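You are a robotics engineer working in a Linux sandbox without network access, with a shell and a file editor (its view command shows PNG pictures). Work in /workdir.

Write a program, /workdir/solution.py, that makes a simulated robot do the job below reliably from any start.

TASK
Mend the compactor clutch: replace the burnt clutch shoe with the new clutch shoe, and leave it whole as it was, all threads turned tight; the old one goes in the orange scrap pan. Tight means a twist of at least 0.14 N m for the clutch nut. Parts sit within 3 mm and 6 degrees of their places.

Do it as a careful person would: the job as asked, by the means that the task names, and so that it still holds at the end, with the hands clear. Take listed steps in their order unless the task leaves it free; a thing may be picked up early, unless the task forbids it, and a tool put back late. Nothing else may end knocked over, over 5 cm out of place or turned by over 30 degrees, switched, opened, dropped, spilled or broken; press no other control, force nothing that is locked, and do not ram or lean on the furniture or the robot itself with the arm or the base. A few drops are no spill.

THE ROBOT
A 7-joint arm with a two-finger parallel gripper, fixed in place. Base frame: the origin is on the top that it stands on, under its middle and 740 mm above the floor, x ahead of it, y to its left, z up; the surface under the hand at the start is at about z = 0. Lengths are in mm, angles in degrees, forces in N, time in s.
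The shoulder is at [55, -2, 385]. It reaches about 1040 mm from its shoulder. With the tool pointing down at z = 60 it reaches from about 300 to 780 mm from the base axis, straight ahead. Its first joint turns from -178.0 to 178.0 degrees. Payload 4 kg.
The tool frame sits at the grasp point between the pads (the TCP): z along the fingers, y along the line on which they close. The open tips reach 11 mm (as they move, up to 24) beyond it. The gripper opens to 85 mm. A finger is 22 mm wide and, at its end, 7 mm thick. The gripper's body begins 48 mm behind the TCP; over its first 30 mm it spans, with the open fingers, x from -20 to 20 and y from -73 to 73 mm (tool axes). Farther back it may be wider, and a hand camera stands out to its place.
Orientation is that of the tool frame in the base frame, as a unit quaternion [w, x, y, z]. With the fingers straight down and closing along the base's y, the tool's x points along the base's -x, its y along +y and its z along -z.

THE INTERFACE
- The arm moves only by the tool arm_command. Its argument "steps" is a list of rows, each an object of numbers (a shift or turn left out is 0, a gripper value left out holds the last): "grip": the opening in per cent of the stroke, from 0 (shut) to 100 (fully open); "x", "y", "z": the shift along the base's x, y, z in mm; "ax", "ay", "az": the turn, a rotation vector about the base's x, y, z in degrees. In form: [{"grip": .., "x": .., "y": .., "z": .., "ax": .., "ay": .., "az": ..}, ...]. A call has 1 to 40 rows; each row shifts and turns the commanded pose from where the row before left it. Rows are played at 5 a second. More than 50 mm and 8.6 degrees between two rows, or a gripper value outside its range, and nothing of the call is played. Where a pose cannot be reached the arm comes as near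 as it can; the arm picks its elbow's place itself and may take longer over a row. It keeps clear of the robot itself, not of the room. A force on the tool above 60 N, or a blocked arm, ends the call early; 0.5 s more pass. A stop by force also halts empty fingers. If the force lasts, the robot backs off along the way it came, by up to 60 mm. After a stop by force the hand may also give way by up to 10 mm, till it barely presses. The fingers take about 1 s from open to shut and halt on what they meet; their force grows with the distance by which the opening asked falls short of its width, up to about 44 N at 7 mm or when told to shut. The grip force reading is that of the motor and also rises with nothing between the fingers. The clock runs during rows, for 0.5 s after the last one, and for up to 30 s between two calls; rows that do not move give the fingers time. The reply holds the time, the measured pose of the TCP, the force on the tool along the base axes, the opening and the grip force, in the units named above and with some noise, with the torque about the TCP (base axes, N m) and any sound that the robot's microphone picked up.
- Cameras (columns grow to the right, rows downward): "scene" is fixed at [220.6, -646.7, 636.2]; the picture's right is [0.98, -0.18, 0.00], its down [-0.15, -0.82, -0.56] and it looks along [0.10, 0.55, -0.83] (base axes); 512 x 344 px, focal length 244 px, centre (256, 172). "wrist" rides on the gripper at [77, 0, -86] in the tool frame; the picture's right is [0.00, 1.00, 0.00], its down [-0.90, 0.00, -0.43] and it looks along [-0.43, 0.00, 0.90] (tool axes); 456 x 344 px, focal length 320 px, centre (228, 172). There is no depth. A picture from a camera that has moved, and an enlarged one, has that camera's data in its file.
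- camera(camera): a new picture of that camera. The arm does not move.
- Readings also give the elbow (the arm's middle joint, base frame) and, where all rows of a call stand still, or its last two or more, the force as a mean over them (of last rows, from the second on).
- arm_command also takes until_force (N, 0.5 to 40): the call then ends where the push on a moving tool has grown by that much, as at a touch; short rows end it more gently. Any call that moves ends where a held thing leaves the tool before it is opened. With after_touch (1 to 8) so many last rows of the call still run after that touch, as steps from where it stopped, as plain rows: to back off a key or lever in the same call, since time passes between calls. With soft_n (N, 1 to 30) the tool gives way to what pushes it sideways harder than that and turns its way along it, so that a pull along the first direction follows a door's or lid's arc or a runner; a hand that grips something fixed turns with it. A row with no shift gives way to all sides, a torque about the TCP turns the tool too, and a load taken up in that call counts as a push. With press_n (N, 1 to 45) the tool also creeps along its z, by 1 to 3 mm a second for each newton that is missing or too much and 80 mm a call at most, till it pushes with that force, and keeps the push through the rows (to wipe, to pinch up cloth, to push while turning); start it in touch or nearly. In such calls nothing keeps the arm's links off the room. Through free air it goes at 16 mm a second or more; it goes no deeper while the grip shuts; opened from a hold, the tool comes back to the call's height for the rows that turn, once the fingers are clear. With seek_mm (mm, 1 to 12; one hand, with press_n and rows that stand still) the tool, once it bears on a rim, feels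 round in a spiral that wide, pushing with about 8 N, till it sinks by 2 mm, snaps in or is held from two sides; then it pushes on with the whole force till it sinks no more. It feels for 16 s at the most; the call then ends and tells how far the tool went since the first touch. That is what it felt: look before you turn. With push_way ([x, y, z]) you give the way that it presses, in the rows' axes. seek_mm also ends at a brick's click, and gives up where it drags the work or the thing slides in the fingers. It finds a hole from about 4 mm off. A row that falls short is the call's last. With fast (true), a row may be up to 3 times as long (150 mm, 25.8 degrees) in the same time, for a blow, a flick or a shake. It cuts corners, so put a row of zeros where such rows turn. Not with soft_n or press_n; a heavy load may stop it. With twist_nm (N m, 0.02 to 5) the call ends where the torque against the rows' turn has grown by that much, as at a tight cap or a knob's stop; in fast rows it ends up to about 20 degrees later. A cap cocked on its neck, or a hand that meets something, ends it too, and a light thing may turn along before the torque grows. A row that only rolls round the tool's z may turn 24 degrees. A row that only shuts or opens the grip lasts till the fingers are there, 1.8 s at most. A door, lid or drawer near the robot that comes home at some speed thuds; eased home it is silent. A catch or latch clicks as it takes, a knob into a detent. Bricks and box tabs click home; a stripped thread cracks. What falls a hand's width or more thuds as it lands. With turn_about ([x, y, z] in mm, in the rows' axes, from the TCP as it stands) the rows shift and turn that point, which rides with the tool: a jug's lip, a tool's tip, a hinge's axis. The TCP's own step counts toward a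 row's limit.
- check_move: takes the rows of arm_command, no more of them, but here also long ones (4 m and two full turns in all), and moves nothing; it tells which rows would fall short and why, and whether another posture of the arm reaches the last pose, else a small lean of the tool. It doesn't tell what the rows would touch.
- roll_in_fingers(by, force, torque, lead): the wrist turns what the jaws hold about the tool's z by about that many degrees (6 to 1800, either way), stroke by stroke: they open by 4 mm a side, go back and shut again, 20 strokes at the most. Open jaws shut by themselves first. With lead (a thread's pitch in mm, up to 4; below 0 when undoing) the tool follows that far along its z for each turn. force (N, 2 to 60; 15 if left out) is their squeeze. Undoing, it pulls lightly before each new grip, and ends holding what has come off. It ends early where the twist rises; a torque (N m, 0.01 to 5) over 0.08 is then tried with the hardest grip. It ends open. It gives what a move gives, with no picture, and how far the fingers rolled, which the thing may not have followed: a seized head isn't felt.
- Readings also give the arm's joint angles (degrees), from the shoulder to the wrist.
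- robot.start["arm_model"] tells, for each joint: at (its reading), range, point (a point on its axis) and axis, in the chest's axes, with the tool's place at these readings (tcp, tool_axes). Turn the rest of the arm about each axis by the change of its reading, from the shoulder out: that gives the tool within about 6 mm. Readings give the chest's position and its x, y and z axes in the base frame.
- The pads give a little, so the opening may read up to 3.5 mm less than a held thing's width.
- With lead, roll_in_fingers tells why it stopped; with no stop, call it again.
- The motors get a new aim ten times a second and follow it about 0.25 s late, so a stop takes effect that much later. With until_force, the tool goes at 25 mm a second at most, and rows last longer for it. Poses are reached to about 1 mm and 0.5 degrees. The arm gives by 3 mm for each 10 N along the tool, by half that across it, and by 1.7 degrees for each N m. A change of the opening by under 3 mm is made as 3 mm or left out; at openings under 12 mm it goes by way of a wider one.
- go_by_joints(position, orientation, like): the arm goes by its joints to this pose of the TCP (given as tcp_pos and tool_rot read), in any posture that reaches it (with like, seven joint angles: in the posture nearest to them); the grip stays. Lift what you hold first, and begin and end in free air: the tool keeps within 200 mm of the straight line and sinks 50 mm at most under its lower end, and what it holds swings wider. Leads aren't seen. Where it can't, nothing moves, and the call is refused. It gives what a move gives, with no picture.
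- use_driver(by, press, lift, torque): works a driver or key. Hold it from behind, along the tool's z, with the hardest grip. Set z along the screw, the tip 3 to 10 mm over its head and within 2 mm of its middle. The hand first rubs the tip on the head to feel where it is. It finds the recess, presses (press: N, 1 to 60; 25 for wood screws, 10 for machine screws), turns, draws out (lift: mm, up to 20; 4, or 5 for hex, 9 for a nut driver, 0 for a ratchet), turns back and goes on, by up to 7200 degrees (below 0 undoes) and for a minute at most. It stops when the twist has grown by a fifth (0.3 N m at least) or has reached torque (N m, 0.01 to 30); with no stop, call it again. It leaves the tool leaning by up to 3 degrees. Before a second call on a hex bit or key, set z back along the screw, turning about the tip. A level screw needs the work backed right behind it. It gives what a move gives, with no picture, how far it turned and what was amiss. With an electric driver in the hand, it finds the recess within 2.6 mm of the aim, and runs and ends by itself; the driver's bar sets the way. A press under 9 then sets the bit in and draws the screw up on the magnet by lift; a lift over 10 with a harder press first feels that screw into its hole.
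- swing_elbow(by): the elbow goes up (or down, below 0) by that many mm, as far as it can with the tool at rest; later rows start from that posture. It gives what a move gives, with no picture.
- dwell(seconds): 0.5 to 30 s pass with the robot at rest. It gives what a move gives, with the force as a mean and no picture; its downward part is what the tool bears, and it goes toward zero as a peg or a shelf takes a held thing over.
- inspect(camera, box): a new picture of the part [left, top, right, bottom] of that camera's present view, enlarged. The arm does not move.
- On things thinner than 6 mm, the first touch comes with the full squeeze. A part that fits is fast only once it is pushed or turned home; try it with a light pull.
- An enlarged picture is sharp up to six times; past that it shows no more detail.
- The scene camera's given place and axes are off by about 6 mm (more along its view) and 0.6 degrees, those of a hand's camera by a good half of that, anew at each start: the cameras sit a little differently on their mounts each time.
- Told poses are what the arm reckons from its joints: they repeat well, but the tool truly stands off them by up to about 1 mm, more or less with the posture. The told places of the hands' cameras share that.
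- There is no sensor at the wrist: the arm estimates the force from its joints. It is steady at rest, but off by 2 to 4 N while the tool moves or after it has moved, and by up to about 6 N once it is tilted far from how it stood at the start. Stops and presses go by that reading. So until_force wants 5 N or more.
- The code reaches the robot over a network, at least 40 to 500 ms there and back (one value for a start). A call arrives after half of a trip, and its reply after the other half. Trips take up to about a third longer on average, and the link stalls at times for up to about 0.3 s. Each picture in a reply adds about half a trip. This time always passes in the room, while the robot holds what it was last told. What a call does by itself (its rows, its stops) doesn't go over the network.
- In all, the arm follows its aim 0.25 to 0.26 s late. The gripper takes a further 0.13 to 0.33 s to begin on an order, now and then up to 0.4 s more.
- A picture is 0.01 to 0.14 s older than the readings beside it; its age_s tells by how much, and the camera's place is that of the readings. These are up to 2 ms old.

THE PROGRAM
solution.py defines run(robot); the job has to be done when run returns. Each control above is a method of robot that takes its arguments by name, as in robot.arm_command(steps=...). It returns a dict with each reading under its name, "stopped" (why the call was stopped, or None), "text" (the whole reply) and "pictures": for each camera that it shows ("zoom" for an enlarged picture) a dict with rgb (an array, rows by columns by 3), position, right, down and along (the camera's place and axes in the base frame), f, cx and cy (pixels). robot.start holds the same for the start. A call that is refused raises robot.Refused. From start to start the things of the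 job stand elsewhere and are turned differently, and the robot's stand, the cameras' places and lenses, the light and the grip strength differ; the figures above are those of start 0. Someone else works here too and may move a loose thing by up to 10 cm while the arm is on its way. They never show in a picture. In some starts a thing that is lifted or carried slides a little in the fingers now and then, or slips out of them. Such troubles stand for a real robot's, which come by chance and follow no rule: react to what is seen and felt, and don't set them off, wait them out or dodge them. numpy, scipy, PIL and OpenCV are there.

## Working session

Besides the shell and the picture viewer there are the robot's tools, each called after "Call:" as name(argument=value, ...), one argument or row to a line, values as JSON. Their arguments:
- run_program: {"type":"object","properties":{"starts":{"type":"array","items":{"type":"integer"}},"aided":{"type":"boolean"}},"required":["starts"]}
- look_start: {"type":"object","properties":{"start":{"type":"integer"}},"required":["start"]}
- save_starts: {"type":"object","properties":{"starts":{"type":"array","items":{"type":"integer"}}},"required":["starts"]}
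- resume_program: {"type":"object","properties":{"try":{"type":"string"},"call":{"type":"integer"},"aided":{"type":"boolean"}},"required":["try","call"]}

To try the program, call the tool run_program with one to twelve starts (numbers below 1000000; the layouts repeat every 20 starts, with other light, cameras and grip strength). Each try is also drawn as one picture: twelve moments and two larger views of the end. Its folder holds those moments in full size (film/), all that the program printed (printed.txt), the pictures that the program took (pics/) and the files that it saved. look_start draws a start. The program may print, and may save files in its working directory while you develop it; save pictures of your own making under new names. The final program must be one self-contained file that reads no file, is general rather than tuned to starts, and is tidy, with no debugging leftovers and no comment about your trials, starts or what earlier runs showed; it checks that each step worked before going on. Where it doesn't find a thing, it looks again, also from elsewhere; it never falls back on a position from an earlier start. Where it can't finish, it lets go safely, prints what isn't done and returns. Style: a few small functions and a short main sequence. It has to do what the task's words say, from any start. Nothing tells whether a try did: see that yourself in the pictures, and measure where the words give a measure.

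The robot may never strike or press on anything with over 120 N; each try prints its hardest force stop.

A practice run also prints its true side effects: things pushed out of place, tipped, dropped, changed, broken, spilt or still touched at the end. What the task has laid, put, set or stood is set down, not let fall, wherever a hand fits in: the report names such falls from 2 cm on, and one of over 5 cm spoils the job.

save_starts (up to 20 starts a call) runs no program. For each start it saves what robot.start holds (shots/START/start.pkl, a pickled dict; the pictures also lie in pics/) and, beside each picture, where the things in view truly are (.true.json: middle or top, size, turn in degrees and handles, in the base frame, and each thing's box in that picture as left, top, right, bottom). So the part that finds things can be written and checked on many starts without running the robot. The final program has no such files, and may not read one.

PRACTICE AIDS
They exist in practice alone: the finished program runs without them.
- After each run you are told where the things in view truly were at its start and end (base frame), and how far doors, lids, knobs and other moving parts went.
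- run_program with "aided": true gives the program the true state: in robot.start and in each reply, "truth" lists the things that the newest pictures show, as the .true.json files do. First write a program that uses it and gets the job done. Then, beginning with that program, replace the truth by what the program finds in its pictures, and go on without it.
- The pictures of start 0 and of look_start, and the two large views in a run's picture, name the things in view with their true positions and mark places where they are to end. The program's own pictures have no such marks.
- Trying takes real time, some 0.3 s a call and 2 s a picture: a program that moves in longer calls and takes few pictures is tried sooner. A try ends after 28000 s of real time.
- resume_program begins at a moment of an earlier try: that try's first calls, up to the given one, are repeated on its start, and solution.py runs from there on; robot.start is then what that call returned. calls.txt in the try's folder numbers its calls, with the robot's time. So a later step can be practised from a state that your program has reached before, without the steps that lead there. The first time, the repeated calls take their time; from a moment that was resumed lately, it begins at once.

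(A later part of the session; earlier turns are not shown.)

```bash
cd /workdir; sed -n 1,420p dev/main.py
```

```text
"""Replaces the burnt shoe of a compactor clutch.

Every part is found by laying a model of its edges on the pictures. The nut, washer, drum and
keeper plate are parked on free wood, the shoes are exchanged, and the stack is built up again.
Poses are 4x4 matrices in the base frame; lengths are in mm and angles in degrees.
"""
from contextlib import suppress
from dataclasses import dataclass, replace
from functools import cached_property, partial
from itertools import islice, product

import cv2
import numpy as np
from numpy.linalg import inv, norm
from scipy.spatial.transform import Rotation

ARM_AXIS = np.array([60., 0.])      # where the first joint stands
DOWN = np.diag([1., -1., -1., 1.])  # turns an upright frame into a tool that points down
CLEAR = 155                         # a height of the TCP with the fingers above the shaft
LOOKOUT, OVERVIEW = 300, 400        # heights above the leaflet
PIN_CIRCLE = 38.7                   # from the shaft to the line of a shoe's two pins
SHAFT_TIP, THREAD_START = 117.5, 115
PITCH = 1.75
TIGHT = .3                          # N m
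FOUND, STILL_THERE = .55, .42       # share of a model's edges that a picture has to show
TRIES = 12


class Lost(Exception):
    """A thing is not where it was thought to be: the given one, or else the one being handled."""

    def __init__(self, why, thing=None):
        super().__init__(why)
        self.thing = thing


class Stuck(Exception):
    """The job cannot be finished."""


# ---------------------------------------------------------------- poses

def frame(xyz=(0, 0, 0), yaw=0., lean=(0., 0.)):
    """The pose at xyz, turned about the vertical and then leant about its own x and y."""
    pose = np.eye(4)
    turn = Rotation.from_euler('z', yaw, degrees=True) * Rotation.from_rotvec([*lean, 0], degrees=True)
    pose[:3, :3], pose[:3, 3] = turn.as_matrix(), xyz
    return pose


def yaw_of(pose):
    return np.degrees(np.arctan2(pose[1, 0] - pose[0, 1], pose[0, 0] + pose[1, 1]))


def tilt_of(pose):
    return np.degrees(np.arccos(np.clip(pose[2, 2], -1, 1)))


def nudge(x):
    """The pose of a small shift x[:3] and turn x[3:6]; one for each row if x has rows."""
    pose = np.tile(np.eye(4), (*x.shape[:-1], 1, 1))
    pose[..., :3, :3], pose[..., :3, 3] = Rotation.from_rotvec(x[..., 3:6], degrees=True).as_matrix(), x[..., :3]
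    return pose


def shifted(pose, shifts):
    poses = np.tile(pose, (len(shifts), 1, 1))
    poses[:, :3, 3] += shifts
    return poses


def raised(pose, height):
    return frame((0, 0, height)) @ pose


def levelled(pose):
    return frame(pose[:3, 3], yaw_of(pose))


def place(pose, points):
    return np.asarray(points, float) @ pose[:3, :3].T + pose[:3, 3]


def wrap(angle):
    return (angle + 180) % 360 - 180


def azimuth(point):
    return np.degrees(np.arctan2(point[1] - ARM_AXIS[1], point[0] - ARM_AXIS[0]))


def to_polar(tool):
    """A tool pose as azimuth, radius, height, roll of the wrist and two leans."""
    upright, bearing = tool @ DOWN, azimuth(tool[:, 3])
    lean = Rotation.from_matrix((frame(yaw=-yaw_of(upright)) @ upright)[:3, :3]).as_rotvec(degrees=True)
    return np.r_[bearing, norm(tool[:2, 3] - ARM_AXIS), tool[2, 3], wrap(yaw_of(upright) - bearing), lean[:2]]


def from_polar(bearing, radius, z, roll=0., *lean):
    xyz = place(frame((*ARM_AXIS, z), bearing), (radius, 0, 0))
    return frame(xyz, bearing + roll, lean or (0, 0)) @ DOWN


def above(point, z, roll=0.):
    return frame((*point[:2], z), azimuth(point) + roll) @ DOWN


def grid(*axes):
    return np.stack(np.meshgrid(*axes, indexing='ij'), -1).reshape(-1, len(axes)).astype(float)


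# ---------------------------------------------------------------- the things of the job

def arc(radius, x=0., y=0., start=0., end=360., sides=48):
    a = np.radians(np.linspace(start, end, sides + 1))
    return np.c_[x + radius * np.cos(a), y + radius * np.sin(a)]


def hexagon(inradius):
    return arc(inradius / np.cos(np.pi / 6), sides=6)


def slab(length, width, radius=10):
    x, y = length / 2 - radius, width / 2 - radius
    bends = [arc(radius, a * x, b * y, 90 * k, 90 * k + 90, 4)
             for k, (a, b) in enumerate([(1, 1), (-1, 1), (-1, -1), (1, -1)])]
    return np.vstack(bends + [bends[0][:1]])


def rim(outline, z, count, top=True, wall=True):
    """Points on a level edge: place, tangent and the normals of the faces that show it."""
    sides = np.diff(outline, axis=0)
    run = np.r_[0, np.cumsum(norm(sides, axis=1))]
    at = (np.arange(count) + .5) * run[-1] / count
    k = np.searchsorted(run, at) - 1
    along = np.c_[sides[k] / np.diff(run)[k, None], np.zeros(count)]
    points = np.c_[outline[k], np.full(count, z)] + along * (at - run[k])[:, None]
    up = np.tile([0., 0., 1.], (count, 1))
    out = np.cross(along, up)
    return np.stack([points, along, up if top else out, out if wall else up], 1)


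def posts(outline, *heights):
    """Points on the upright edges at the inner corners of an outline."""
    out = np.cross(np.c_[np.diff(outline, axis=0), np.zeros(len(outline) - 1)], (0, 0, 1))
    return np.array([[(*corner, z), (0, 0, 1), *out[k:k + 2]] for k, corner in enumerate(outline[1:-1]) for z in heights])


def both_faces(height, *rims):
    """The edges of a part whose underside mirrors its top."""
    top = np.vstack(rims)
    bottom = top * [1, 1, -1]
    bottom[:, 0, 2] += height
    return np.vstack([top, bottom])


def moved(edges, pose):
    edges = edges @ pose[:3, :3].T
    edges[:, 0] += pose[:3, 3]
    return edges


@dataclass(frozen=True, eq=False)
class Part:
    """A thing's shape, measured from the middle of its underside."""
    name: str
    edges: np.ndarray
    solids: tuple = ()    # outlines with their heights; later ones replace earlier ones
    period: int = 0       # the turn after which it looks the same; 0 if it is round
    seat: float = 0       # the height of its underside in the clutch
    pinch: tuple = ()     # the height that the fingers aim at, and how far their tips pass it
    spans: tuple = ()     # ways to take it: turn of the tool, width, offset along its x
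    tilts: tuple = ()     # how it may lean after a fall

    @cached_property
    def radius(self):
        return norm(self.edges[:, 0, :2], axis=1).max()

    @cached_property
    def hull(self):
        """The corners of its upper and lower outlines."""
        return np.array([(x, y, z) for outline, top in self.solids for z in (0, top)
                         for x, y in cv2.approxPolyDP(np.float32(outline), .5, True)[:, 0]])

    def bottom(self, pose):
        return place(pose, self.hull)[:, 2].min()

    @cached_property
    def middle(self):
        return (self.hull.min(0) + self.hull.max(0)) / 2

    @cached_property
    def step(self):
        """How far apart its poses are tried in a search."""
        return float(np.clip(self.radius / 10, 2, 8))

    def attitudes(self, tipped=False):
        """Poses with its middle at the origin: level, or leaning and on edge."""
        ways = [frame()]
        if tipped:
            spins = np.linspace(0, self.period, self.period // 130 + 3)[:-1] if self.period else [0]
            ways = [frame(lean=(0, tilt)) @ frame(yaw=spin) for tilt in self.tilts for spin in spins]
        turns = np.arange(0, 360 if tipped else self.period or 1, 90 * self.step / self.radius)
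        return [frame(yaw=turn) @ way @ frame(-self.middle) for turn in turns for way in ways]


def all_round(width, step=15, first=0):
    return tuple((turn, width, 0) for turn in range(first, 360, step))


SHOE_BACK = np.array([[-.5, 38.2], [-9.8, 25.7], [-9.8, -25.7], [-.5, -38.2]])
SHOE_FRONT = arc(54, -PIN_CIRCLE, 0, -45, 45)
LINING = arc(56.7, -PIN_CIRCLE, 0, -41, 41)
BOLTS = [arc(7, x, y) for x in (-68.5, 68.5) for y in (-58.5, 58.5)]

NUT = Part('nut', both_faces(11, rim(hexagon(9.5), 10, 36), rim(hexagon(8.75), 11, 18, wall=False),
                             rim(arc(7.25), 11, 18, wall=False), rim(arc(6.25), 9.9, 18, wall=False),
                             posts(arc(10.97, end=420, sides=7), 6.5, 8.5)),
           ((hexagon(9.5), 11),), period=60, seat=104, pinch=(5.5, 3.5), spans=all_round(19, 60) + all_round(22, 60, 30), tilts=(30, 60, 90))
WASHER = Part('washer', both_faces(8, rim(arc(15.9), 7.9, 48), rim(arc(7.5), 8, 12, wall=False),
                                   rim(arc(6.6), 6.6, 16, wall=False)),
              ((arc(16), 8),), seat=96, pinch=(4, 2.2), spans=all_round(32), tilts=(20, 45, 70, 90))
DRUM = Part('drum', np.vstack([rim(arc(60.7), 30.7, 60), rim(arc(58.2), 33.4, 24, top=False),
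                               rim(arc(26), 50.3, 40), rim(arc(10), 50.2, 16, wall=False)]),
            ((arc(61), 33), (arc(26), 51)), seat=45, pinch=(43, 7.5), spans=all_round(52), tilts=(15, 30, 45))
KEEPER = Part('keeper plate', np.vstack([rim(arc(48.7), 3, 60), rim(arc(15.7), 13.6, 20),
                                         rim(arc(10.1), 13.7, 24, wall=False)]),
              ((arc(49), 3), (arc(16), 14)), seat=62, pinch=(10, 4.5), spans=all_round(32), tilts=(15, 30, 45))
SHOE = Part('new shoe', both_faces(18, rim(SHOE_BACK, 18, 32), rim(SHOE_FRONT, 18, 20, wall=False),
                                   rim(LINING, 17.5, 24), posts(np.vstack([(5, 33), SHOE_BACK, (5, -33)]), 11, 15),
                                   *[rim(arc(r, 0, y), z, 10, wall=False)
                                     for y in (-19, 19) for r, z in ((5.7, 18), (4.35, 16.3))]),
            ((np.vstack([SHOE_BACK, LINING]), 18),), period=360, seat=44, pinch=(9, 5.5),
            spans=((0, 76, 1), (180, 76, 1), (90, 28, 4), (270, 28, 4)), tilts=(20, 45, 90))
BURNT = replace(SHOE, name='burnt shoe')
SOUND_SHOES = replace(SHOE, name='second shoe'), replace(SHOE, name='third shoe')
PINS = Part('pins', None, ((arc(4, 0, -19), 18), (arc(4, 0, 19), 18)))
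THREE_SHOES = np.vstack([moved(SHOE.edges, frame(yaw=turn) @ frame((PIN_CIRCLE, 0, 0))) for turn in (0, 120, 240)])
PAN = Part('scrap pan', rim(slab(160, 130), 27, 100), ((slab(160, 130), 30), (slab(148, 118), 4)), period=180)
BASE = Part('base', np.vstack([rim(slab(160, 140), 8, 80)] + [rim(bolt, 10, 8) for bolt in BOLTS]),
            ((slab(160, 140), 8), *[(bolt, 16) for bolt in BOLTS], (arc(52), 44), (arc(10), 94), (arc(6), SHAFT_TIP)),
            period=180)
WHOLE_STACK = np.vstack([DRUM.edges[:-16], rim(arc(15.9), WASHER.seat - DRUM.seat + 7.9, 24)])


# ---------------------------------------------------------------- pictures

class View:
    """A picture and its camera; mount corrects the camera's given pose."""
    FAINT = .3  # the strength of an edge that is just seen

    def __init__(self, picture, mount=np.zeros(6)):
        self.rgb = picture['rgb'].astype(np.float32)
        self.pose = frame(picture['position'])
        axes = np.transpose([picture['right'], picture['down'], picture['along']])
        self.pose[:3, :3] = Rotation.from_matrix(axes).as_matrix()
        self.pose = self.pose @ nudge(mount)
        self.focal, self.centre = picture['f'], np.array([picture['cx'], picture['cy']]) - .5
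        self.size = np.array(self.rgb.shape[1::-1])
        self.fields = {}

    def pixels(self, points):
        q = place(inv(self.pose), points)
        return self.focal * q[..., :2] / np.maximum(q[..., 2:], 1) + self.centre

    def scale(self, point):
        """Pixels to the millimetre at a point."""
        return self.focal / norm(self.pose[:3, 3] - point)

    def behind_fingers(self, points):
        x, y = ((self.pixels(points) - self.centre) / self.focal).T
        return (y > .1) & (abs(x) > .3)

    def colours(self, points):
        """Log brightness, warmth and greenness at points; NaN outside the picture."""
        r, g, b = cv2.split(np.log(cv2.GaussianBlur(self.rgb, (0, 0), 1) + 4))
        uv = self.pixels(points).round().astype(int)
        u, v = np.clip(uv, 0, self.size - 1).T
        colours = np.dstack([g, r - b, 2 * g - r - b])[v, u]
        colours[((uv < 0) | (uv >= self.size)).any(1)] = np.nan
        return colours

    def strength(self, blur, u, v, nx, ny):
        """How much of an edge with the normal (nx, ny) there is at (u, v); below 0 if one crosses it."""
        blur = round(max(float(blur), .8), 1)
        if blur not in self.fields:
            root = np.sqrt(self.rgb + 8)
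            image = blur * cv2.GaussianBlur(root - .4 * root.mean(2, keepdims=True), (0, 0), blur)
            gx, gy = (cv2.Sobel(image, cv2.CV_32F, *way, scale=1 / 8) for way in ((1, 0), (0, 1)))
            xx, yy, xy = (gx * gx).sum(2), (gy * gy).sum(2), (gx * gy).sum(2)
            self.fields[blur] = np.dstack([xx - yy, 2 * xy]) / np.sqrt(xx + yy + 1e-6)[..., None]
        field = cv2.remap(self.fields[blur], np.float32(u), np.float32(v), cv2.INTER_LINEAR)
        return field[..., 0] * (nx * nx - ny * ny) + field[..., 1] * 2 * nx * ny

    def project(self, edges, poses):
        """For each pose and edge point: its pixel, its normal there and whether it faces the camera."""
        relative, edges = np.float32(inv(self.pose) @ poses), np.float32(edges)
        turn, shift = relative[:, :3, :3], relative[:, :3, 3:]
        q, tangent = turn @ edges[:, 0].T + shift, turn @ edges[:, 1].T
        ray = q[:, :2] / np.maximum(q[:, 2:], 1)
        along = tangent[:, :2] - ray * tangent[:, 2:]
        along /= np.sqrt(along[:, :1] ** 2 + along[:, 1:] ** 2 + 1e-9)
        eye = -(shift * turn).sum(1)
        first, second = (eye @ edges[:, k].T > (edges[:, 0] * edges[:, k]).sum(1) for k in (2, 3))
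        u, v = (float(self.focal) * ray[:, k] + float(self.centre[k]) for k in (0, 1))
        return u, v, along[:, 1], -along[:, 0], first | second

    def score(self, edges, poses, blur_mm=.3, evenly=False):
        """For each pose, the share of the visible edges that the picture shows; evenly, in its worst direction."""
        blur = blur_mm * self.scale(poses[:, :3, 3].mean(0))
        scores = []
        for some in np.array_split(poses, len(poses) // 500 + 1):
            u, v, nx, ny, facing = self.project(edges, some)
            shown = np.tanh(self.strength(blur, u, v, nx, ny) / self.FAINT)
            weights = [facing * n * n for n in (nx, ny, nx + ny, nx - ny)] if evenly else [facing]
            scores.append(np.min([(shown * weight).sum(1) / (weight.sum(1) + evenly) for weight in weights], 0))
        return np.concatenate(scores)

    def nearest_edges(self, edges, pose, reach_mm):
        """For each edge point: its normal, the pixel of the picture's edge along it, and a weight."""
        reach = max(reach_mm * self.scale(pose[:3, 3]), 1.)
        u, v, nx, ny, facing = (a.T for a in self.project(edges, pose[None]))
        s = np.linspace(-2.5, 2.5, 21) * reach
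        profile = self.strength(min(reach / 2, 2.5), u + s * nx, v + s * ny, nx, ny)
        profile = np.maximum(profile, 0) * np.exp(-.5 * (s / reach) ** 2) + 1e-6
        peak = profile.max(1, keepdims=True)
        vote = (profile / peak) ** 4
        normal, offset = np.c_[nx, ny], vote @ s / vote.sum(1)
        weight = np.tanh(peak / self.FAINT) * facing / reach ** 2
        return normal, np.c_[u, v] + offset[:, None] * normal, weight[:, 0]


def matches(views, edges, batches, step):
    """Yields the best poses, well apart, out of batches of poses that are step apart."""
    fits, taken = [], []
    for poses in filter(len, batches):
        scores = sum(view.score(edges, poses, .7 * step, True) for view in views)
        best = np.argsort(scores)[-60:]
        fits += zip(scores[best], poses[best])
    for _, pose in sorted(fits, key=lambda fit: -fit[0]):
        if all(norm((pose - other)[:2, 3]) > 6 * step for other in taken):
            taken.append(pose)
            yield pose


def align(views, edges, pose, doubt, reach):
    """Refines a pose and the camera's mount, each of their 6 + 6 numbers as freely as doubt says."""
    doubt = np.r_[doubt, np.zeros(12 - len(doubt))]
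    free, x = np.flatnonzero(doubt), np.zeros(12)

    def seen_as(view, x):
        return view.pose @ inv(view.pose @ nudge(x[6:])) @ pose @ nudge(x[:6])

    for window in np.geomspace(reach, .25, 12):
        left, right = np.eye(len(free)), -x[free] / doubt[free]
        for view in views:
            normal, target, weight = view.nearest_edges(edges, seen_as(view, x), window)
            miss, *varied = [((target - view.pixels(place(seen_as(view, x + dx), edges[:, 0]))) * normal).sum(1)
                             for dx in (0, *.01 * np.diag(doubt)[free])]
            slope = (miss - np.array(varied)) / .01
            weighted = slope * .3 * weight / (1 + weight * miss ** 2)
            left, right = left + weighted @ slope.T, right + weighted @ miss
        x[free] += doubt[free] * np.linalg.solve(left, right)
    return pose @ nudge(x[:6]), x[6:]


def around(pose, shifts, turns):
    """Batches of poses near a pose, one for each turn about the vertical."""
    return [shifted(frame(pose[:3, 3], turn) @ frame(-pose[:3, 3]) @ pose, shifts) for turn in turns]


def settle(view, part, guess, window):
    """The best fit of a part near a guess, by a coarse grid, a fine grid and alignment, with its score."""
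    step = max(.8, part.radius / 30, window / 8)
    turn, spin = 60 * step / part.radius, bool(part.period)
    wide, near = np.arange(-window, window + .1, step), step * np.linspace(-1, 1, 5)
    turns = np.arange(-30, 30, turn) if spin else [0]
    pose = next(matches([view], part.edges, around(guess, grid(wide, wide, [0]), turns), step))
    turns = turn * np.linspace(-2, 2, 9) if spin else [0]
    pose = next(matches([view], part.edges, around(pose, grid(near, near, [0]), turns), step / 2))
    level, leaning = (align([view], part.edges, pose, (3, 3, 3, lean, lean, 3 * spin), step / 1.5)[0] for lean in (0, 4))
    scores = view.score(part.edges, np.array([level, leaning]))
    tipped = tilt_of(inv(guess) @ leaning) > 3 and scores[1] > scores[0] + .02
    return (leaning, scores[1]) if tipped else (level, scores[0])


def measure(view, part, guess, window):
    """The pose of a part that lies within window of a guess, and how well the picture shows it."""
    return max((settle(view, part, raised(guess, z), window) for z in (0, 2.5, -2.5, -5)), key=lambda fit: fit[1])


def anneal(views, part, pose):
    """Improves a pose by random trials that close in on it, each view being allowed a small error of its own."""
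    random, middle = np.random.default_rng(0), frame(part.middle)
    spread, errors = np.diag([part.step] * 3 + [7.] * 3) ** 2, grid(*[np.linspace(-2.4, 2.4, 13)] * 2, [0])
    for blur in np.geomspace(.5 * part.step, .4, 12):
        fits = np.array([view.score(part.edges, shifted(pose, errors), blur) for view in views])
        offsets = errors[(fits - .01 * norm(errors, axis=1)).argmax(1)]
        trials = random.multivariate_normal(np.zeros(6), spread, 300)
        poses = pose @ middle @ nudge(trials) @ inv(middle)
        scores = sum(view.score(part.edges, frame(offset) @ poses, blur) for view, offset in zip(views, offsets))
        best = trials[np.argsort(scores)[-25:]]
        pose = frame(offsets.mean(0)) @ pose @ middle @ nudge(best.mean(0)) @ inv(middle)
        spread = .3 * spread + .7 * best.T @ best / len(best)
    return pose, fits.max(1).mean()


def tumble(views, part, guess):
    """The pose of a part that lies near a guess in any attitude, and how well the pictures show it."""
    spots = place(guess, part.middle) + part.step / 2 * grid(*[np.arange(-6, 7)] * 2, [0])
    fits = []
    for attitude in part.attitudes(True):
        scores = np.array([view.score(part.edges[::2], shifted(attitude, spots), .35 * part.step) for view in views])
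        fits.append((scores.max(1).sum(), frame(spots[scores.argmax(1)].mean(0)) @ attitude))
    starts = [pose for _, pose in sorted(fits, key=lambda fit: -fit[0])[:8]]
    return max((anneal(views, part, start) for start in starts), key=lambda fit: fit[1])


def freshness(view, pose):
    """Above 0 for a shoe with a bright body and an orange lining, below 0 for a burnt one."""
```

```bash
cd /workdir; sed -n 420,780p dev/main.py
```

```text
    """Above 0 for a shoe with a bright body and an orange lining, below 0 for a burnt one."""
    lining = np.c_[arc(55.4, -PIN_CIRCLE, 0, -35, 35), np.full(49, 17.3)]
    body = grid([-6, 0, 6], [-10, -5, 0, 5, 10], [18])
    lining, body = (np.nanmedian(view.colours(place(pose, points)), 0) for points in (lining, body))
    return body[0] - np.log(np.median(view.rgb[..., 1]) + 4) + lining[1] - body[1] - .55


# ---------------------------------------------------------------- the hand

def tip_depth(opening):
    """How far the fingertips reach beyond the TCP."""
    return np.interp(opening, (19, 30, 40, 60, 76, 85), (24.5, 23.8, 22.8, 19.3, 14.5, 11))


def hand_points(width, opening):
    """Points under the fingers, the body and the camera, and on their way in, in the tool frame."""
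    sections = (0, 0, 11), (0, 7, 11), (12, 8, 11), (22, 16, 13), (35, 24, 15), (50, 31, 20)
    fingers = [(a * half, b * (opening / 2 + thick), tip_depth(width) - back)
               for back, thick, half in sections for a in (-1, 0, 1) for b in (-1, 1)]
    body = grid([-20, 0, 20], np.linspace(-73, 73, 9), [-48])
    wrist = np.c_[arc(45, sides=16), np.full(17, -78)]
    points = np.vstack([fingers, body, wrist, grid([55, 80, 105], np.linspace(-45, 45, 7), [-68])])
    return np.vstack([points - (0, 0, back) for back in (0, 50, 100)])


class Hand:
    """The arm with its gripper and cameras."""

    def __init__(self, robot):
        self.robot, self.mount, self.gripped = robot, np.zeros(6), 0
        self.read(robot.start)
        self.first_pose = self.pose
        self.first_views = {name: View(picture) for name, picture in robot.start['pictures'].items()}

    def read(self, reply):
        """Takes in a reply's readings, and notices a part that has left the fingers."""
        self.pose = frame(reply['tcp_pos'])
        self.pose[:3, :3] = Rotation.from_quat(np.roll(reply['tool_rot'], -1)).as_matrix()
        self.width, self.joints = reply['grip_width'], reply['joint angles']
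        if self.gripped and self.width < self.gripped - 5:
            self.gripped = 0
            raise Lost('it slipped out of the fingers')
        return reply['stopped']

    def path(self, goals, step, turn=8):
        """Poses from here through the goals, on arcs round the arm's axis and within the roll of the wrist."""
        last, poses = to_polar(self.pose), [self.pose]
        last[3] = self.joints[6] + wrap(last[3] - self.joints[6])
        for goal in map(to_polar, goals):
            if abs(wrap(goal[3] - last[3])) < 15:
                goal[3] = last[3] + wrap(goal[3] - last[3])
            d = goal - last
            way = norm([np.radians(d[0]) * max(goal[1], last[1]), d[1], d[2]])
            count = int(max(way / step, norm([d[0] + d[3], d[4], d[5]]) / turn)) + 1
            poses += [from_polar(*at) for at in np.linspace(last, goal, count + 1)[1:]]
            last = goal
        return poses

    def rows(self, goals, step, turn=8):
        poses = self.path(goals, step, turn)
        steps = [(*(b - a)[:3, 3], *Rotation.from_matrix((b @ inv(a))[:3, :3]).as_rotvec(degrees=True))
                 for a, b in zip(poses, poses[1:])]
        return [dict(zip(('x', 'y', 'z', 'ax', 'ay', 'az'), map(float, row))) for row in steps]

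    def move(self, goal, step=40, **options):
        """Goes to a pose; tells whether it got there without a stop."""
        rows = self.rows([goal], step)
        for k in range(0, len(rows), 40):
            if self.read(self.robot.arm_command(steps=rows[k:k + 40], **options)):
                return False
        return norm((self.pose - goal)[:3, 3]) < 5

    def feel(self, goal, step=5, force=8):
        return self.move(goal, step, until_force=force)

    def seek(self):
        """Feels round under a light push for the hole or pin that the held part bears on."""
        self.read(self.robot.arm_command(steps=[{}] * 3, press_n=12, seek_mm=3))

    def route(self, goal, z):
        """The way up from here to a height of at least z, across, and down to that height above a goal."""
        low = max(z, goal[2, 3])
        high = max(low, self.pose[2, 3])
        return [raised(pose, z - pose[2, 3]) for pose, z in ((self.pose, high), (goal, high), (goal, low))]

    def travel(self, goal, z=CLEAR):
        for leg, step in enumerate((10 if self.pose[2, 3] < CLEAR else 30, 30, 30)):
            pose = self.route(goal, z)[leg]
            if norm(pose - self.pose) > 2 or norm((pose - self.pose)[:3, :3]) > .03:
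                self.move(pose, step)
            if leg == 0 and abs(self.joints[4]) > 90:
                bearing, _, _, roll, _, _ = to_polar(self.pose)
                self.move(from_polar(bearing, 280, 200, roll))
                self.straighten()

    def reaches(self, goal):
        rows = self.rows([*self.route(goal, CLEAR), goal], 150, 30)
        return 'fall short' not in self.robot.check_move(steps=rows[:40])['text']

    def straighten(self):
        """Brings the elbow upright and the wrist to the middle of its range, with the tool at rest."""
        bearing, _, _, roll, _, _ = to_polar(self.pose)
        turn = np.roll(Rotation.from_matrix(self.pose[:3, :3]).as_quat(), 1)
        with suppress(self.robot.Refused):
            self.read(self.robot.go_by_joints(position=self.pose[:3, 3].tolist(), orientation=turn.tolist(),
                                              like=[float(bearing), 25, 0, 90, 0, 65, float(roll)]))

    def open(self, width=85):
        self.gripped = 0
        self.read(self.robot.arm_command(steps=[{'grip': float(np.clip(width / .85, 0, 100))}]))

    def close(self, width):
        """Shuts the fingers on something that wide."""
        self.open(0)
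        if abs(self.width - width) > 4:
            self.open(self.width + 12)
            raise Lost('the fingers missed it')
        self.gripped = self.width

    def roll(self, way, **options):
        """Turns the nut on (way 1) or off (way -1) for some strokes; tells why it stopped."""
        self.gripped = 0
        return self.read(self.robot.roll_in_fingers(by=1800 * way, lead=PITCH * way, force=20, **options)) or ''

    def picture(self, point=None, radius=0, camera='wrist'):
        """A whole picture, or an enlarged one of what lies within radius of a point."""
        if not radius:
            return self.robot.camera(camera=camera)['pictures'][camera]
        view = self.first_views[camera]
        if camera == 'wrist':
            point = place(self.first_pose @ inv(self.pose), point)
        half = view.size / 2 * np.clip(2 * radius * view.scale(point) / view.size[1], 1 / 6, 1)
        middle = np.clip(view.pixels(point), half, view.size - half)
        box = np.r_[middle - half, middle + half].round().astype(int).tolist()
        return self.robot.inspect(camera=camera, box=box)['pictures']['zoom']

    def look(self, point=None, radius=0, camera='wrist'):
        return View(self.picture(point, radius, camera), self.mount * (camera == 'wrist'))


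# ---------------------------------------------------------------- the bench

class Bench:
    """Where the known things are, and a map of heights round the clutch."""
    CELL, CELLS = 2, 450

    def __init__(self, centre):
        self.poses, self.wood = {}, None
        self.corner = centre[:2] - self.CELL * self.CELLS / 2
        self.cells = self.corner + self.CELL * grid(range(self.CELLS), range(self.CELLS))
        self.clutter = np.zeros((self.CELLS, self.CELLS), np.float32)

    def index(self, points):
        return np.clip((points[:, :2] - self.corner) / self.CELL + .5, 0, self.CELLS - 1).astype(np.int32)

    def at(self, layer, points):
        return layer[tuple(self.index(points).T)]

    def grown(self, layer, margin):
        side = 2 * round(margin / self.CELL) + 1
        return cv2.dilate(layer, cv2.getStructuringElement(cv2.MORPH_ELLIPSE, (side, side)))

    def depth(self, mask):
        """How far each cell lies inside a mask."""
        return self.CELL * cv2.distanceTransform(np.uint8(mask), cv2.DIST_L2, 5)

    def known(self, without=None):
        """The heights of the known things."""
        heights = np.zeros_like(self.clutter)
        for part, pose in self.poses.items():
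            layer = np.zeros_like(heights)
            for outline, top in part.solids * (part is not without):
                corners = place(pose, np.c_[outline, np.full(len(outline), top)])
                cv2.fillPoly(layer, [self.index(corners)[:, ::-1].copy()], float(corners[:, 2].mean()))
            heights = np.maximum(heights, layer)
        return heights

    def obstacles(self, without=None):
        return np.maximum(self.known(without), self.clutter)

    def learn_wood(self, views):
        ring = place(self.poses[BASE], np.c_[np.vstack([slab(200, 180), arc(130)]), np.zeros(70)])
        self.wood = np.nanmedian(np.vstack([view.colours(ring) for view in views]), 0)[1:]

    def learn_clutter(self, views):
        """Whatever is neither wood nor a known thing counts as a slope as steep as the leaflet."""
        ground = np.c_[self.cells, np.zeros(len(self.cells))]
        wood = np.zeros(len(ground), bool)
        for view in views:
            wood |= (norm(view.colours(ground)[:, 1:] - self.wood, axis=1) < .17) & ~view.behind_fingers(ground)
        wood = cv2.medianBlur(np.uint8(wood).reshape(self.clutter.shape), 5)
        free = wood | np.uint8(self.grown(self.known(), 10) > 0)
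        _, regions = cv2.connectedComponents(np.uint8(self.depth(free) > 6))
        free = self.grown(np.uint8(regions == regions[self.CELLS // 2, self.CELLS // 2]), 6)
        self.clutter = 2 * self.depth(free == 0)

    def oddness(self, view, known, spots):
        """How far, from 0 to 1, spots differ in colour from others at their height; NaN where they are hidden."""
        colours, rays = view.colours(spots), view.pose[:3, 3] - spots
        plain, heights = ~np.isnan(colours[:, 0]) & ~view.behind_fingers(spots), self.grown(known, 2)
        for z in range(1, 130, 4):
            plain &= self.at(heights, spots + rays * z / rays[:, 2:]) < spots[:, 2] + z
        odd = np.full(len(spots), np.nan, np.float32)
        for level in np.unique(spots[plain, 2]):
            same = plain & (spots[:, 2] == level)
            usual = np.median(colours[same, 1:], 0) if level else self.wood
            odd[same] = np.clip(norm(colours[same, 1:] - usual, axis=1) / .15 - .6, 0, 1)
        return odd

    def resting_spots(self, views, part):
        """Places in the views where a part may lie, beginning with those that show an unknown thing of its size."""
        known = self.known(part)
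        spots = np.c_[self.cells, self.grown(-self.grown(-known, 18), 18).ravel()]
        odd = np.fmin.reduce([self.oddness(view, known, spots) for view in views])
        inner, outer = (cv2.GaussianBlur(np.nan_to_num(odd).reshape(known.shape), (0, 0), radius / self.CELL).ravel()
                        for radius in (part.radius / 3, 2 * part.radius))
        likely = ~np.isnan(odd) & ((inner > .15) | (spots[:, 2] > 0)) & (self.clutter.ravel() < 40)
        likely &= ~(self.index(spots) % round(part.step / self.CELL)).any(1)
        return spots[likely][np.argsort((outer - inner)[likely])]

    def twin_at(self, view, part, pose):
        """Whether the view shows another known part of the same shape at a pose."""
        twins = [at[:3, 3] for other, at in self.poses.items() if other is not part and other.edges is part.edges]
        return any(norm(view.pixels(pose[:3, 3]) - view.pixels(twin)) < 14 * view.scale(twin) for twin in twins)

    def laid(self, part, spots, tipped=False):
        """For each attitude of a part, its poses when it is let down with its middle over these spots."""
        heights = self.known(part)
        for attitude in part.attitudes(tipped):
            rest = spots[:, 2] + part.middle[2]
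            if tipped:
                rest = np.max([self.at(heights, spots + point) - point[2] for point in place(attitude, part.hull)], 0)
            yield shifted(attitude, np.c_[spots[:, :2], rest])

    def free_spot(self, part, avoid):
        """A place on bare wood within easy reach, near the clutch and apart from other things."""
        gap = self.depth(self.obstacles(part) == 0).ravel() - part.radius
        for spot in avoid:
            gap = np.minimum(gap, norm(self.cells - spot, axis=1) - part.radius - 30)
        reach = norm(self.cells - ARM_AXIS, axis=1)
        cost = norm(self.cells - self.poses[BASE][:2, 3], axis=1) + 8 * np.maximum(0, 35 - gap)
        cost += 2 * np.maximum(0, 340 - reach)
        cost += 2 * np.maximum(0, 70 + part.radius - self.depth(self.clutter == 0).ravel())
        cost[(gap < 10) | (reach < 280) | (reach > 680)] = np.inf
        if np.isinf(cost.min()):
            raise Stuck(f'there is no room for the {part.name}')
        return self.cells[cost.argmin()]

    def crowding(self, part):
        """A function that tells how tightly points of the hand stand among all but this part."""
        heights = self.obstacles(part)
        layers = [(self.grown(heights, margin), cost) for margin, cost in ((2, 3), (4, .7), (10, .4), (24, .2))]

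        def crowding(points):
            buried = np.maximum(self.at(heights, points) - points[:, 2], 0).max()
            near = sum(cost for layer, cost in layers if (self.at(layer, points) > points[:, 2]).any())
            return near + (20 + buried) * (buried > 0)
        return crowding


# ---------------------------------------------------------------- the job

@dataclass
class Grip:
    tool: np.ndarray  # the tool's pose in the part's frame
    width: float
    opening: float
    square: bool      # whether the part can go into the clutch held so
    cost: float


def grips(part):
    """All ways to take a part: squarely, or pitched about the line of the fingers, higher up and with less room."""
    height, beyond = part.pinch
    flange = part.solids[0][1] + 1 if len(part.solids) > 1 else -np.inf
    pitches = 0, -20, 20, -35, 35, -50, 50, -70, 70, -90, 90
    for (turn, width, x), pitch, higher, slack in product(part.spans, pitches, (0, 3, 6), (12, 6)):
        depth = beyond + 4 * np.sin(np.radians(pitch)) ** 2 - higher
        tool = frame((x, 0, height), turn, (0, pitch)) @ frame((0, 0, tip_depth(width) - depth)) @ DOWN
        if higher < beyond + 1 and place(tool, grid((-11, 11), [0], [tip_depth(width)]))[:, 2].min() > flange:
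            square = pitch == 0 and width == part.spans[0][1]
            cost = 4 * (not square) + abs(pitch) / 10 + higher / 3 + (slack < 12)
            yield Grip(tool, width, min(width + slack, 85), square, cost)


def awkwardness(tool):
    """How near a pose brings the arm to its full stretch, to the ends of its joints or to a straight wrist."""
    _, radius, _, roll, *lean = to_polar(tool)
    cramped = max(330 - radius, 0) / 40
    stretched = max(norm(place(tool, (0, 0, -310)) - (*ARM_AXIS, 385)) - 670, 0) / 15
    return (cramped + stretched ** 2 + (1 + 3 * cramped) * abs(roll) / 180 + 5 * (abs(roll) > 165)
            + (norm(lean) / 30) ** 4)


class Job:
    def __init__(self, robot):
        self.hand, self.bench, self.poses = Hand(robot), None, {}
        self.seats = {}                     # where each part belongs in the clutch
        self.load = self.grip = None        # the part last taken, and how
        self.held = None                    # its pose in the tool

    # -------- finding things

    def looks_like(self, part, view, pose):
        """Whether the colours at a pose are those of the part, where its edges leave a doubt."""
        if part is PAN:
            floor = place(pose, grid(np.arange(-60, 61, 15), np.arange(-45, 46, 15), [4]))
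            return (view.colours(floor)[:, 1] > self.bench.wood[0] + .5).mean() > .25
        if part in (SHOE, BURNT):
            coloured = tilt_of(pose) > 25 or freshness(view, pose) * (1 if part is SHOE else -1) > -.2
            return coloured and not self.bench.twin_at(view, part, pose)
        return True

    def sight(self, part, guess, window=6, least=STILL_THERE, camera='wrist'):
        """The pose of a part near a guess, from an enlarged picture, or None."""
        view = self.hand.look(place(guess, part.middle), part.radius + window + 5, camera)
        pose, score = measure(view, part, guess, window)
        if score < least or not self.looks_like(part, view, pose):
            return None
        middle = place(pose, [part.middle])
        ground = self.bench.at(self.bench.known(part), middle)[0] if self.bench else 0
        if ground < 10 and part.bottom(pose) < ground + 4 and not 8 < tilt_of(pose) < 82:
            ray = middle[0] - view.pose[:3, 3]
            pose = frame(ray * (ground - part.bottom(pose)) / ray[2]) @ pose
        return pose

    def track(self, part, least=STILL_THERE):
        """Looks at a part again where it was last seen."""
        guess = self.poses[part]
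        pose = self.sight(part, levelled(guess) if tilt_of(guess) < 8 else guess, least=least)
        if pose is None:
            raise Lost(f'the {part.name} has moved', part)
        self.poses[part] = pose
        return pose

    def spot(self, part, view, batches, camera='wrist'):
        """Takes a close look at the likeliest of these poses in a view; tells whether the part is at one."""
        for guess in islice(matches([view], part.edges[::2], batches, part.step), 4):
            pose = self.sight(part, guess, 2 * part.step, FOUND, camera)
            if pose is not None:
                self.poses[part] = pose
                return True
        return False

    def spot_tipped(self, part, views):
        """Looks from all sides at the likeliest places of a part that leans or stands on edge."""
        batches = self.bench.laid(part, self.bench.resting_spots(views, part)[:1000], True)
        for guess in islice(matches(views, part.edges[::2], batches, part.step), 2):
            close = list(self.look_around(place(guess, part.middle), LOOKOUT, part.radius + 14))
            pose, score = tumble(close, part, guess)
            if score > FOUND and self.looks_like(part, close[0], pose):
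                self.poses[part] = pose
                return True
        return False

    def look_around(self, point, z, radius=0):
        for roll in (-135, -45, 45, 135):
            self.hand.travel(above(point, z, roll) @ frame((.3 * z, 0, 0)))
            yield self.hand.look(point, radius)

    def outlooks(self):
```

```bash
cd /workdir; sed -n 780,1082p dev/main.py
```

```text
    def outlooks(self):
        """Rounds of views of the bench: from where the hand is, then from higher up and from other places."""
        centre, here = self.poses[BASE][:3, 3], self.hand.pose[:3, 3]
        yield [self.hand.look()]
        yield self.look_around(here, LOOKOUT)
        yield self.look_around(centre, OVERVIEW)
        for point in centre[:2] + arc(170, sides=6)[:6]:
            if self.bench.at(self.bench.clutter, point[None]) == 0:
                yield self.look_around(point, LOOKOUT)

    def search(self, part):
        """Finds a part wherever and however it lies."""
        seat = [(*place(self.seats[part], part.middle)[:2], part.seat)] if part in self.seats else []
        self.hand.travel(self.hand.pose)
        if not self.hand.gripped:
            self.hand.open()
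        for outlook in self.outlooks():
            views = []
            for view in outlook:
                views.append(view)
                if self.spot(part, view, self.bench.laid(part, np.vstack([self.bench.resting_spots([view], part), *seat]))):
                    return
            if len(views) > 1 and self.spot_tipped(part, views):
                return
        raise Stuck(f'the {part.name} is nowhere to be seen')

    def find_clutch(self):
        """Finds the red drum with the scene camera, or else by sweeping the hand's camera."""
        spots = grid(np.arange(-700, 850, 6), np.arange(-800, 800, 6), [DRUM.seat])
        spots = spots[abs(norm(spots[:, :2] - ARM_AXIS, axis=1) - 480) < 270]

        def sees_drum(camera):
            view = self.hand.look(camera=camera)
            colours = np.array([view.colours(spots + (x, y, 33)) for x, y in arc(44, sides=6)[:6]])
            red = (colours[..., 1] > .3) & (colours[..., 2] < -.3)
            return self.spot(DRUM, view, [shifted(frame(), spots[red.sum(0) >= 3])], camera)

        for bearing in (None, 0, -40, 40, -80, 80):
            if bearing is not None:
                self.hand.move(from_polar(bearing, 420, OVERVIEW, 0, 0, -15))
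            if sees_drum('scene') or sees_drum('wrist'):
                self.hand.move(above(self.poses[DRUM][:, 3], OVERVIEW))
                if sees_drum('wrist'):
                    return
        raise Stuck('the clutch is nowhere to be seen')

    def calibrate(self):
        """Fixes the clutch's axis and the mount of the hand's camera from pictures all round the drum."""
        self.hand.straighten()
        drum, pictures = frame((*self.poses[DRUM][:2, 3], DRUM.seat)), []
        for z, roll in ((280, 0), (165, -120), (165, -60), (165, 60), (165, 120), (165, 0)):
            self.hand.move(above(drum[:, 3], z, roll))
            pictures.append(self.hand.picture(raised(drum, 30)[:3, 3], 90))
        drum, self.hand.mount = align([View(picture) for picture in pictures], WHOLE_STACK, drum,
                                      (5, 5, 0, 0, 0, 0, 3, 3, 6, .4, .4, .4), 5)
        views = [View(picture, self.hand.mount) for picture in pictures]
        if min(view.score(WHOLE_STACK, drum[None])[0] for view in views) < STILL_THERE:
            raise Stuck('the clutch does not look as expected')
        centre = np.r_[drum[:2, 3], 0]
        self.bench = Bench(centre)
        self.poses = self.bench.poses
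        turns = np.array([frame(centre, turn) for turn in range(180)])
        self.poses[BASE] = next(matches(views[:1], BASE.edges, [turns], 2))
        for part in (NUT, WASHER, DRUM, KEEPER):
            self.poses[part] = self.seats[part] = frame(centre + (0, 0, part.seat), azimuth(centre))
        self.track(NUT)

    def survey(self):
        """Finds the pan, the new shoe and the bare wood round the clutch."""
        views = list(self.look_around(self.poses[BASE][:, 3], OVERVIEW))
        self.bench.learn_wood(views)
        self.search(PAN)
        self.search(SHOE)
        self.bench.learn_clutter(views)

    def find_burnt_shoe(self):
        """Finds the three shoes on the open hub; the new one is to take the place of the darkest."""
        hub = frame(raised(self.poses[BASE], SHOE.seat)[:3, 3])
        for roll in (0, 90, -90):
            self.hand.travel(above(hub[:, 3], CLEAR + 20, roll))
            view = self.hand.look(hub[:3, 3] + (0, 0, 18), 65)
            pose = next(matches([view], THREE_SHOES, [np.array([hub @ frame(yaw=t) for t in range(120)])], 1))
            pose, _ = align([view], THREE_SHOES, pose, (.3, .3, 0, 0, 0, 2), 1)
            seats = sorted((hub @ frame(yaw=yaw_of(pose) + turn) @ frame((PIN_CIRCLE, 0, 0)) for turn in (0, 120, 240)),
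                           key=lambda seat: freshness(view, seat))
            if freshness(view, seats[0]) < 0 < freshness(view, seats[1]):
                self.poses.update(zip((BURNT, *SOUND_SHOES), seats))
                self.poses[PINS] = self.seats[SHOE] = seats[0]
                return
        raise Stuck('no single burnt shoe is to be seen')

    # -------- taking and placing

    def easiest(self, part, options):
        """Of (tool pose, grip, cost, result), the result of the freest pose that the arm reaches."""
        crowding = self.bench.crowding(part)
        options = [option for option in options if tilt_of(option[0] @ DOWN) < 56]
        costs = [cost + awkwardness(tool) + crowding(place(tool, hand_points(grip.width, grip.opening)))
                 for tool, grip, cost, _ in options]
        for k in np.argsort(costs)[:60]:
            if self.hand.reaches(options[k][0]):
                return options[k][3]
        raise Stuck(f'the arm cannot reach the place of the {part.name}')

    def pick(self, part):
        """Takes a part from where it lies, looking again on the way down."""
        pose, seat, hand = self.poses[part], self.seats.get(part), self.hand
        later = (lambda grip: 0) if seat is None or part is NUT else (lambda grip: awkwardness(seat @ grip.tool))
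        self.grip = grip = self.easiest(part, [(pose @ g.tool, g, g.cost + later(g), g) for g in grips(part)])
        tool = pose @ grip.tool
        self.approach(tool @ frame((0, 0, (CLEAR - tool[2, 3]) / tool[2, 2])), hand_points(85, 85), CLEAR)
        hand.open(grip.opening)
        for back in (0,) if pose[2, 3] > 40 and tilt_of(pose) < 8 else (50, 0, 0):
            if not hand.feel(self.track(part) @ grip.tool @ frame((0, 0, -back))):
                raise Lost('something is in the way of the fingers')
        self.load, self.held = part, inv(grip.tool)
        if part is NUT and norm((self.poses[NUT] - self.poses[BASE])[:2, 3]) < 4 and 'come off' not in self.turn_nut(-1):
            raise Lost('it did not come off')
        hand.close(grip.width)

    def turn_nut(self, way, **options):
        """Turns the nut, setting the fingers on it anew between runs of strokes; tells why it stopped."""
        tool = next(grips(NUT)).tool
        for _ in range(TRIES):
            stop = self.hand.roll(way, **options)
            if stop:
                return stop
            self.poses[NUT], self.held = self.hand.pose @ inv(tool), inv(tool)
            self.hand.feel(levelled(self.track(NUT)) @ tool)
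        return ''

    def approach(self, goal, points, floor, without=None):
        """Goes to above a tool pose, at a height of at least floor and with these points of the tool clear."""
        heights = self.bench.grown(self.bench.obstacles(without), 14)
        swept = np.vstack([place(pose, points) - (0, 0, pose[2, 3]) for pose in self.hand.path([goal], 10)])
        self.hand.travel(goal, np.clip((self.bench.at(heights, swept) + 12 - swept[:, 2]).max(), floor, LOOKOUT))

    def carry(self, part, goal):
        """Takes the held part to above its goal, keeping it as low as the things on the way allow."""
        points = np.vstack([hand_points(self.grip.width, self.grip.width), place(self.held, part.hull)])
        tool = goal @ inv(self.held)
        way = (tool - self.hand.pose)[:2, 3]
        if norm(way) > 170 and tool[2, 3] > self.hand.pose[2, 3] + 20:
            self.approach(frame((*way * (1 - 120 / norm(way)), 0)) @ self.hand.pose, points, 0, part)
        self.approach(tool, points, 0, part)

    def check_hold(self, part):
        """Measures how the part sits in the fingers; tells whether it could be seen there."""
        pose = self.sight(part, self.hand.pose @ self.held, 8)
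        if pose is not None:
            self.held = inv(self.hand.pose) @ pose
        return pose is not None

    def gap(self, goal):
        """How far the held part is above its goal."""
        return (self.hand.pose @ self.held)[2, 3] - goal[2, 3]

    def lower(self, part, goal, slack=5):
        """Lowers the held part until it bears on something; tells whether that is at its goal."""
        tool = goal @ inv(self.held)
        if self.hand.feel(raised(tool, 5), 3):
            self.hand.feel(raised(tool, -5), 1, 6)
        return self.gap(goal) < slack

    def insert(self, part, goal):
        """Lowers the held part on to its shaft or pins, with a firmer push and a search where it hangs."""
        self.lower(part, goal)
        for seeking in (False, True):
            if self.gap(goal) > 1.8:
                if seeking:
                    self.hand.seek()
                self.hand.feel(raised(self.hand.pose, -self.gap(goal) - 5), 1, 12)
        return self.gap(goal) < 2.5

    def hover(self, part, goal, height):
        """Carries the held part to that height over its goal, allowing for how it sits in the fingers."""
        self.carry(part, goal)
        self.hand.feel(raised(goal @ inv(self.held), height))
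        seen = self.check_hold(part)
        return self.hand.feel(raised(goal @ inv(self.held), height)) and seen

    def let_go(self, part):
        """Opens the fingers, rises, and checks that the part has stayed."""
        pose = self.hand.pose @ self.held
        self.poses[part] = frame((*pose[:2, 3], part.bottom(pose)), yaw_of(pose))
        self.hand.open(self.grip.opening)
        self.hand.travel(self.hand.pose)
        return self.track(part)

    def easiest_goal(self, part, places):
        """The easiest pose for the held part at one of these places; held aslant, it may be left to settle flat."""
        options = []
        for tilt in (0,) if self.grip.square else (0, -20, 20, -40, 40):
            tipped = nudge(np.r_[0, 0, 0, tilt * self.grip.tool[:3, 1]])
            for goal in places @ raised(tipped, -part.bottom(tipped)):
                tool = goal @ inv(self.held)
                cost = abs(tilt) * part.radius / 250 + abs(to_polar(tool)[3] - self.hand.joints[6]) / 120
                options.append((tool, self.grip, cost, goal))
        return self.easiest(part, options)

    def park(self, part):
        """Sets the held part down on bare wood."""
        tried = []
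        while len(tried) < TRIES:
            tried.append(self.bench.free_spot(part, tried))
            goal = self.easiest_goal(part, [frame((*tried[-1], 0), turn) for turn in range(0, 360, 15)])
            self.hover(part, goal, 20)
            if self.lower(part, goal):
                self.let_go(part)
                return True
        raise Stuck(f'there is no room for the {part.name}')

    def scrap(self, part):
        """Sets the held part down in the pan, wherever that stands by then."""
        places = [frame((x, y, 4), turn) for x, y, turn in grid((0, -25, 25), (0, -12, 12), range(0, 360, 30))]
        goal = self.easiest_goal(part, [self.poses[PAN] @ spot for spot in places])
        self.hover(part, goal, 100)
        self.track(PAN, .3)
        if not self.lower(part, goal):
            raise Lost('something is in the way', PAN)
        self.let_go(part)
        if not self.in_pan(part):
            raise Lost('it is not in the pan')
        return True

    def in_pan(self, part):
        def inside(pan):
            return (abs(place(inv(pan) @ self.poses[part], part.middle)) < (70, 55, 28)).all()
        return inside(self.poses[PAN]) and inside(self.track(PAN))

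    def fit(self, part):
        """Puts the held part on its shaft or pins."""
        seat = self.seats[part]
        entry = 26 if part is SHOE else SHAFT_TIP + 8 - seat[2, 3]
        if self.grip.square and self.hover(part, seat, entry) and self.insert(part, seat):
            self.check_seat(part, self.let_go(part))
            return True
        return False

    def check_seat(self, part, pose):
        if norm((pose - self.seats[part])[:3, 3]) > 4 or tilt_of(pose) > 4:
            raise Lost(f'the {part.name} is not home')

    def screw_on(self, nut):
        """Sets the held nut on its thread and turns it tight."""
        start = raised(self.seats[nut], THREAD_START - nut.seat)
        start = self.easiest_goal(nut, [start @ frame(yaw=turn) for turn in range(0, 360, 15)])
        if not (self.grip.square and self.hover(nut, start, 10) and self.insert(nut, start)):
            return False
        stop = self.turn_nut(1, torque=TIGHT)
        self.check_seat(nut, self.let_go(nut))
        if 'torque asked' not in stop:
            raise Lost('the nut is not tight')
        return True

    def bring(self, part, put):
        """Takes a part and puts it away; takes it anew if it will not go, and finds it if it gets lost."""
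        missing = None
        for _ in range(TRIES):
            try:
                if missing:
                    self.search(missing)
                missing = None
                if not self.hand.gripped:
                    if part is BURNT and self.in_pan(part):
                        return
                    self.pick(part)
                if put(part) or put(part):
                    return
                self.park(part)
            except Lost as trouble:
                print(f'{part.name}: {trouble}')
                missing = trouble.thing or part
        raise Stuck(f'the {part.name} could not be placed')

    def withdraw(self):
        """Sets down whatever is still held, and takes the hand clear."""
        with suppress(Stuck, Lost):
            if self.hand.gripped:
                self.park(self.load)
        with suppress(Lost):
            if self.hand.gripped:
                self.hand.feel(raised(self.hand.pose, -self.hand.pose[2, 3]), 3)
                self.hand.open(self.hand.width + 10)
        self.hand.travel(self.hand.pose, LOOKOUT)


def run(robot):
    job = Job(robot)
    cover = NUT, WASHER, DRUM, KEEPER
    steps = [('find the clutch', job.find_clutch), ('measure it', job.calibrate), ('survey the bench', job.survey),
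             *[(f'take off the {part.name}', partial(job.bring, part, job.park)) for part in cover],
             ('find the burnt shoe', job.find_burnt_shoe), ('scrap it', partial(job.bring, BURNT, job.scrap)),
             *[(f'fit the {part.name}', partial(job.bring, part, job.fit)) for part in (SHOE, KEEPER, DRUM, WASHER)],
             ('tighten the nut', partial(job.bring, NUT, job.screw_on))]
    try:
        while steps:
            steps[0][1]()
            del steps[0]
        print('The clutch has its new shoe, the nut is tight and the burnt shoe is in the pan.')
    except (Stuck, Lost, robot.Refused) as trouble:
        print(f'Stopped: {trouble}. Not done: {", ".join(name for name, _ in steps)}.')
    job.withdraw()
```

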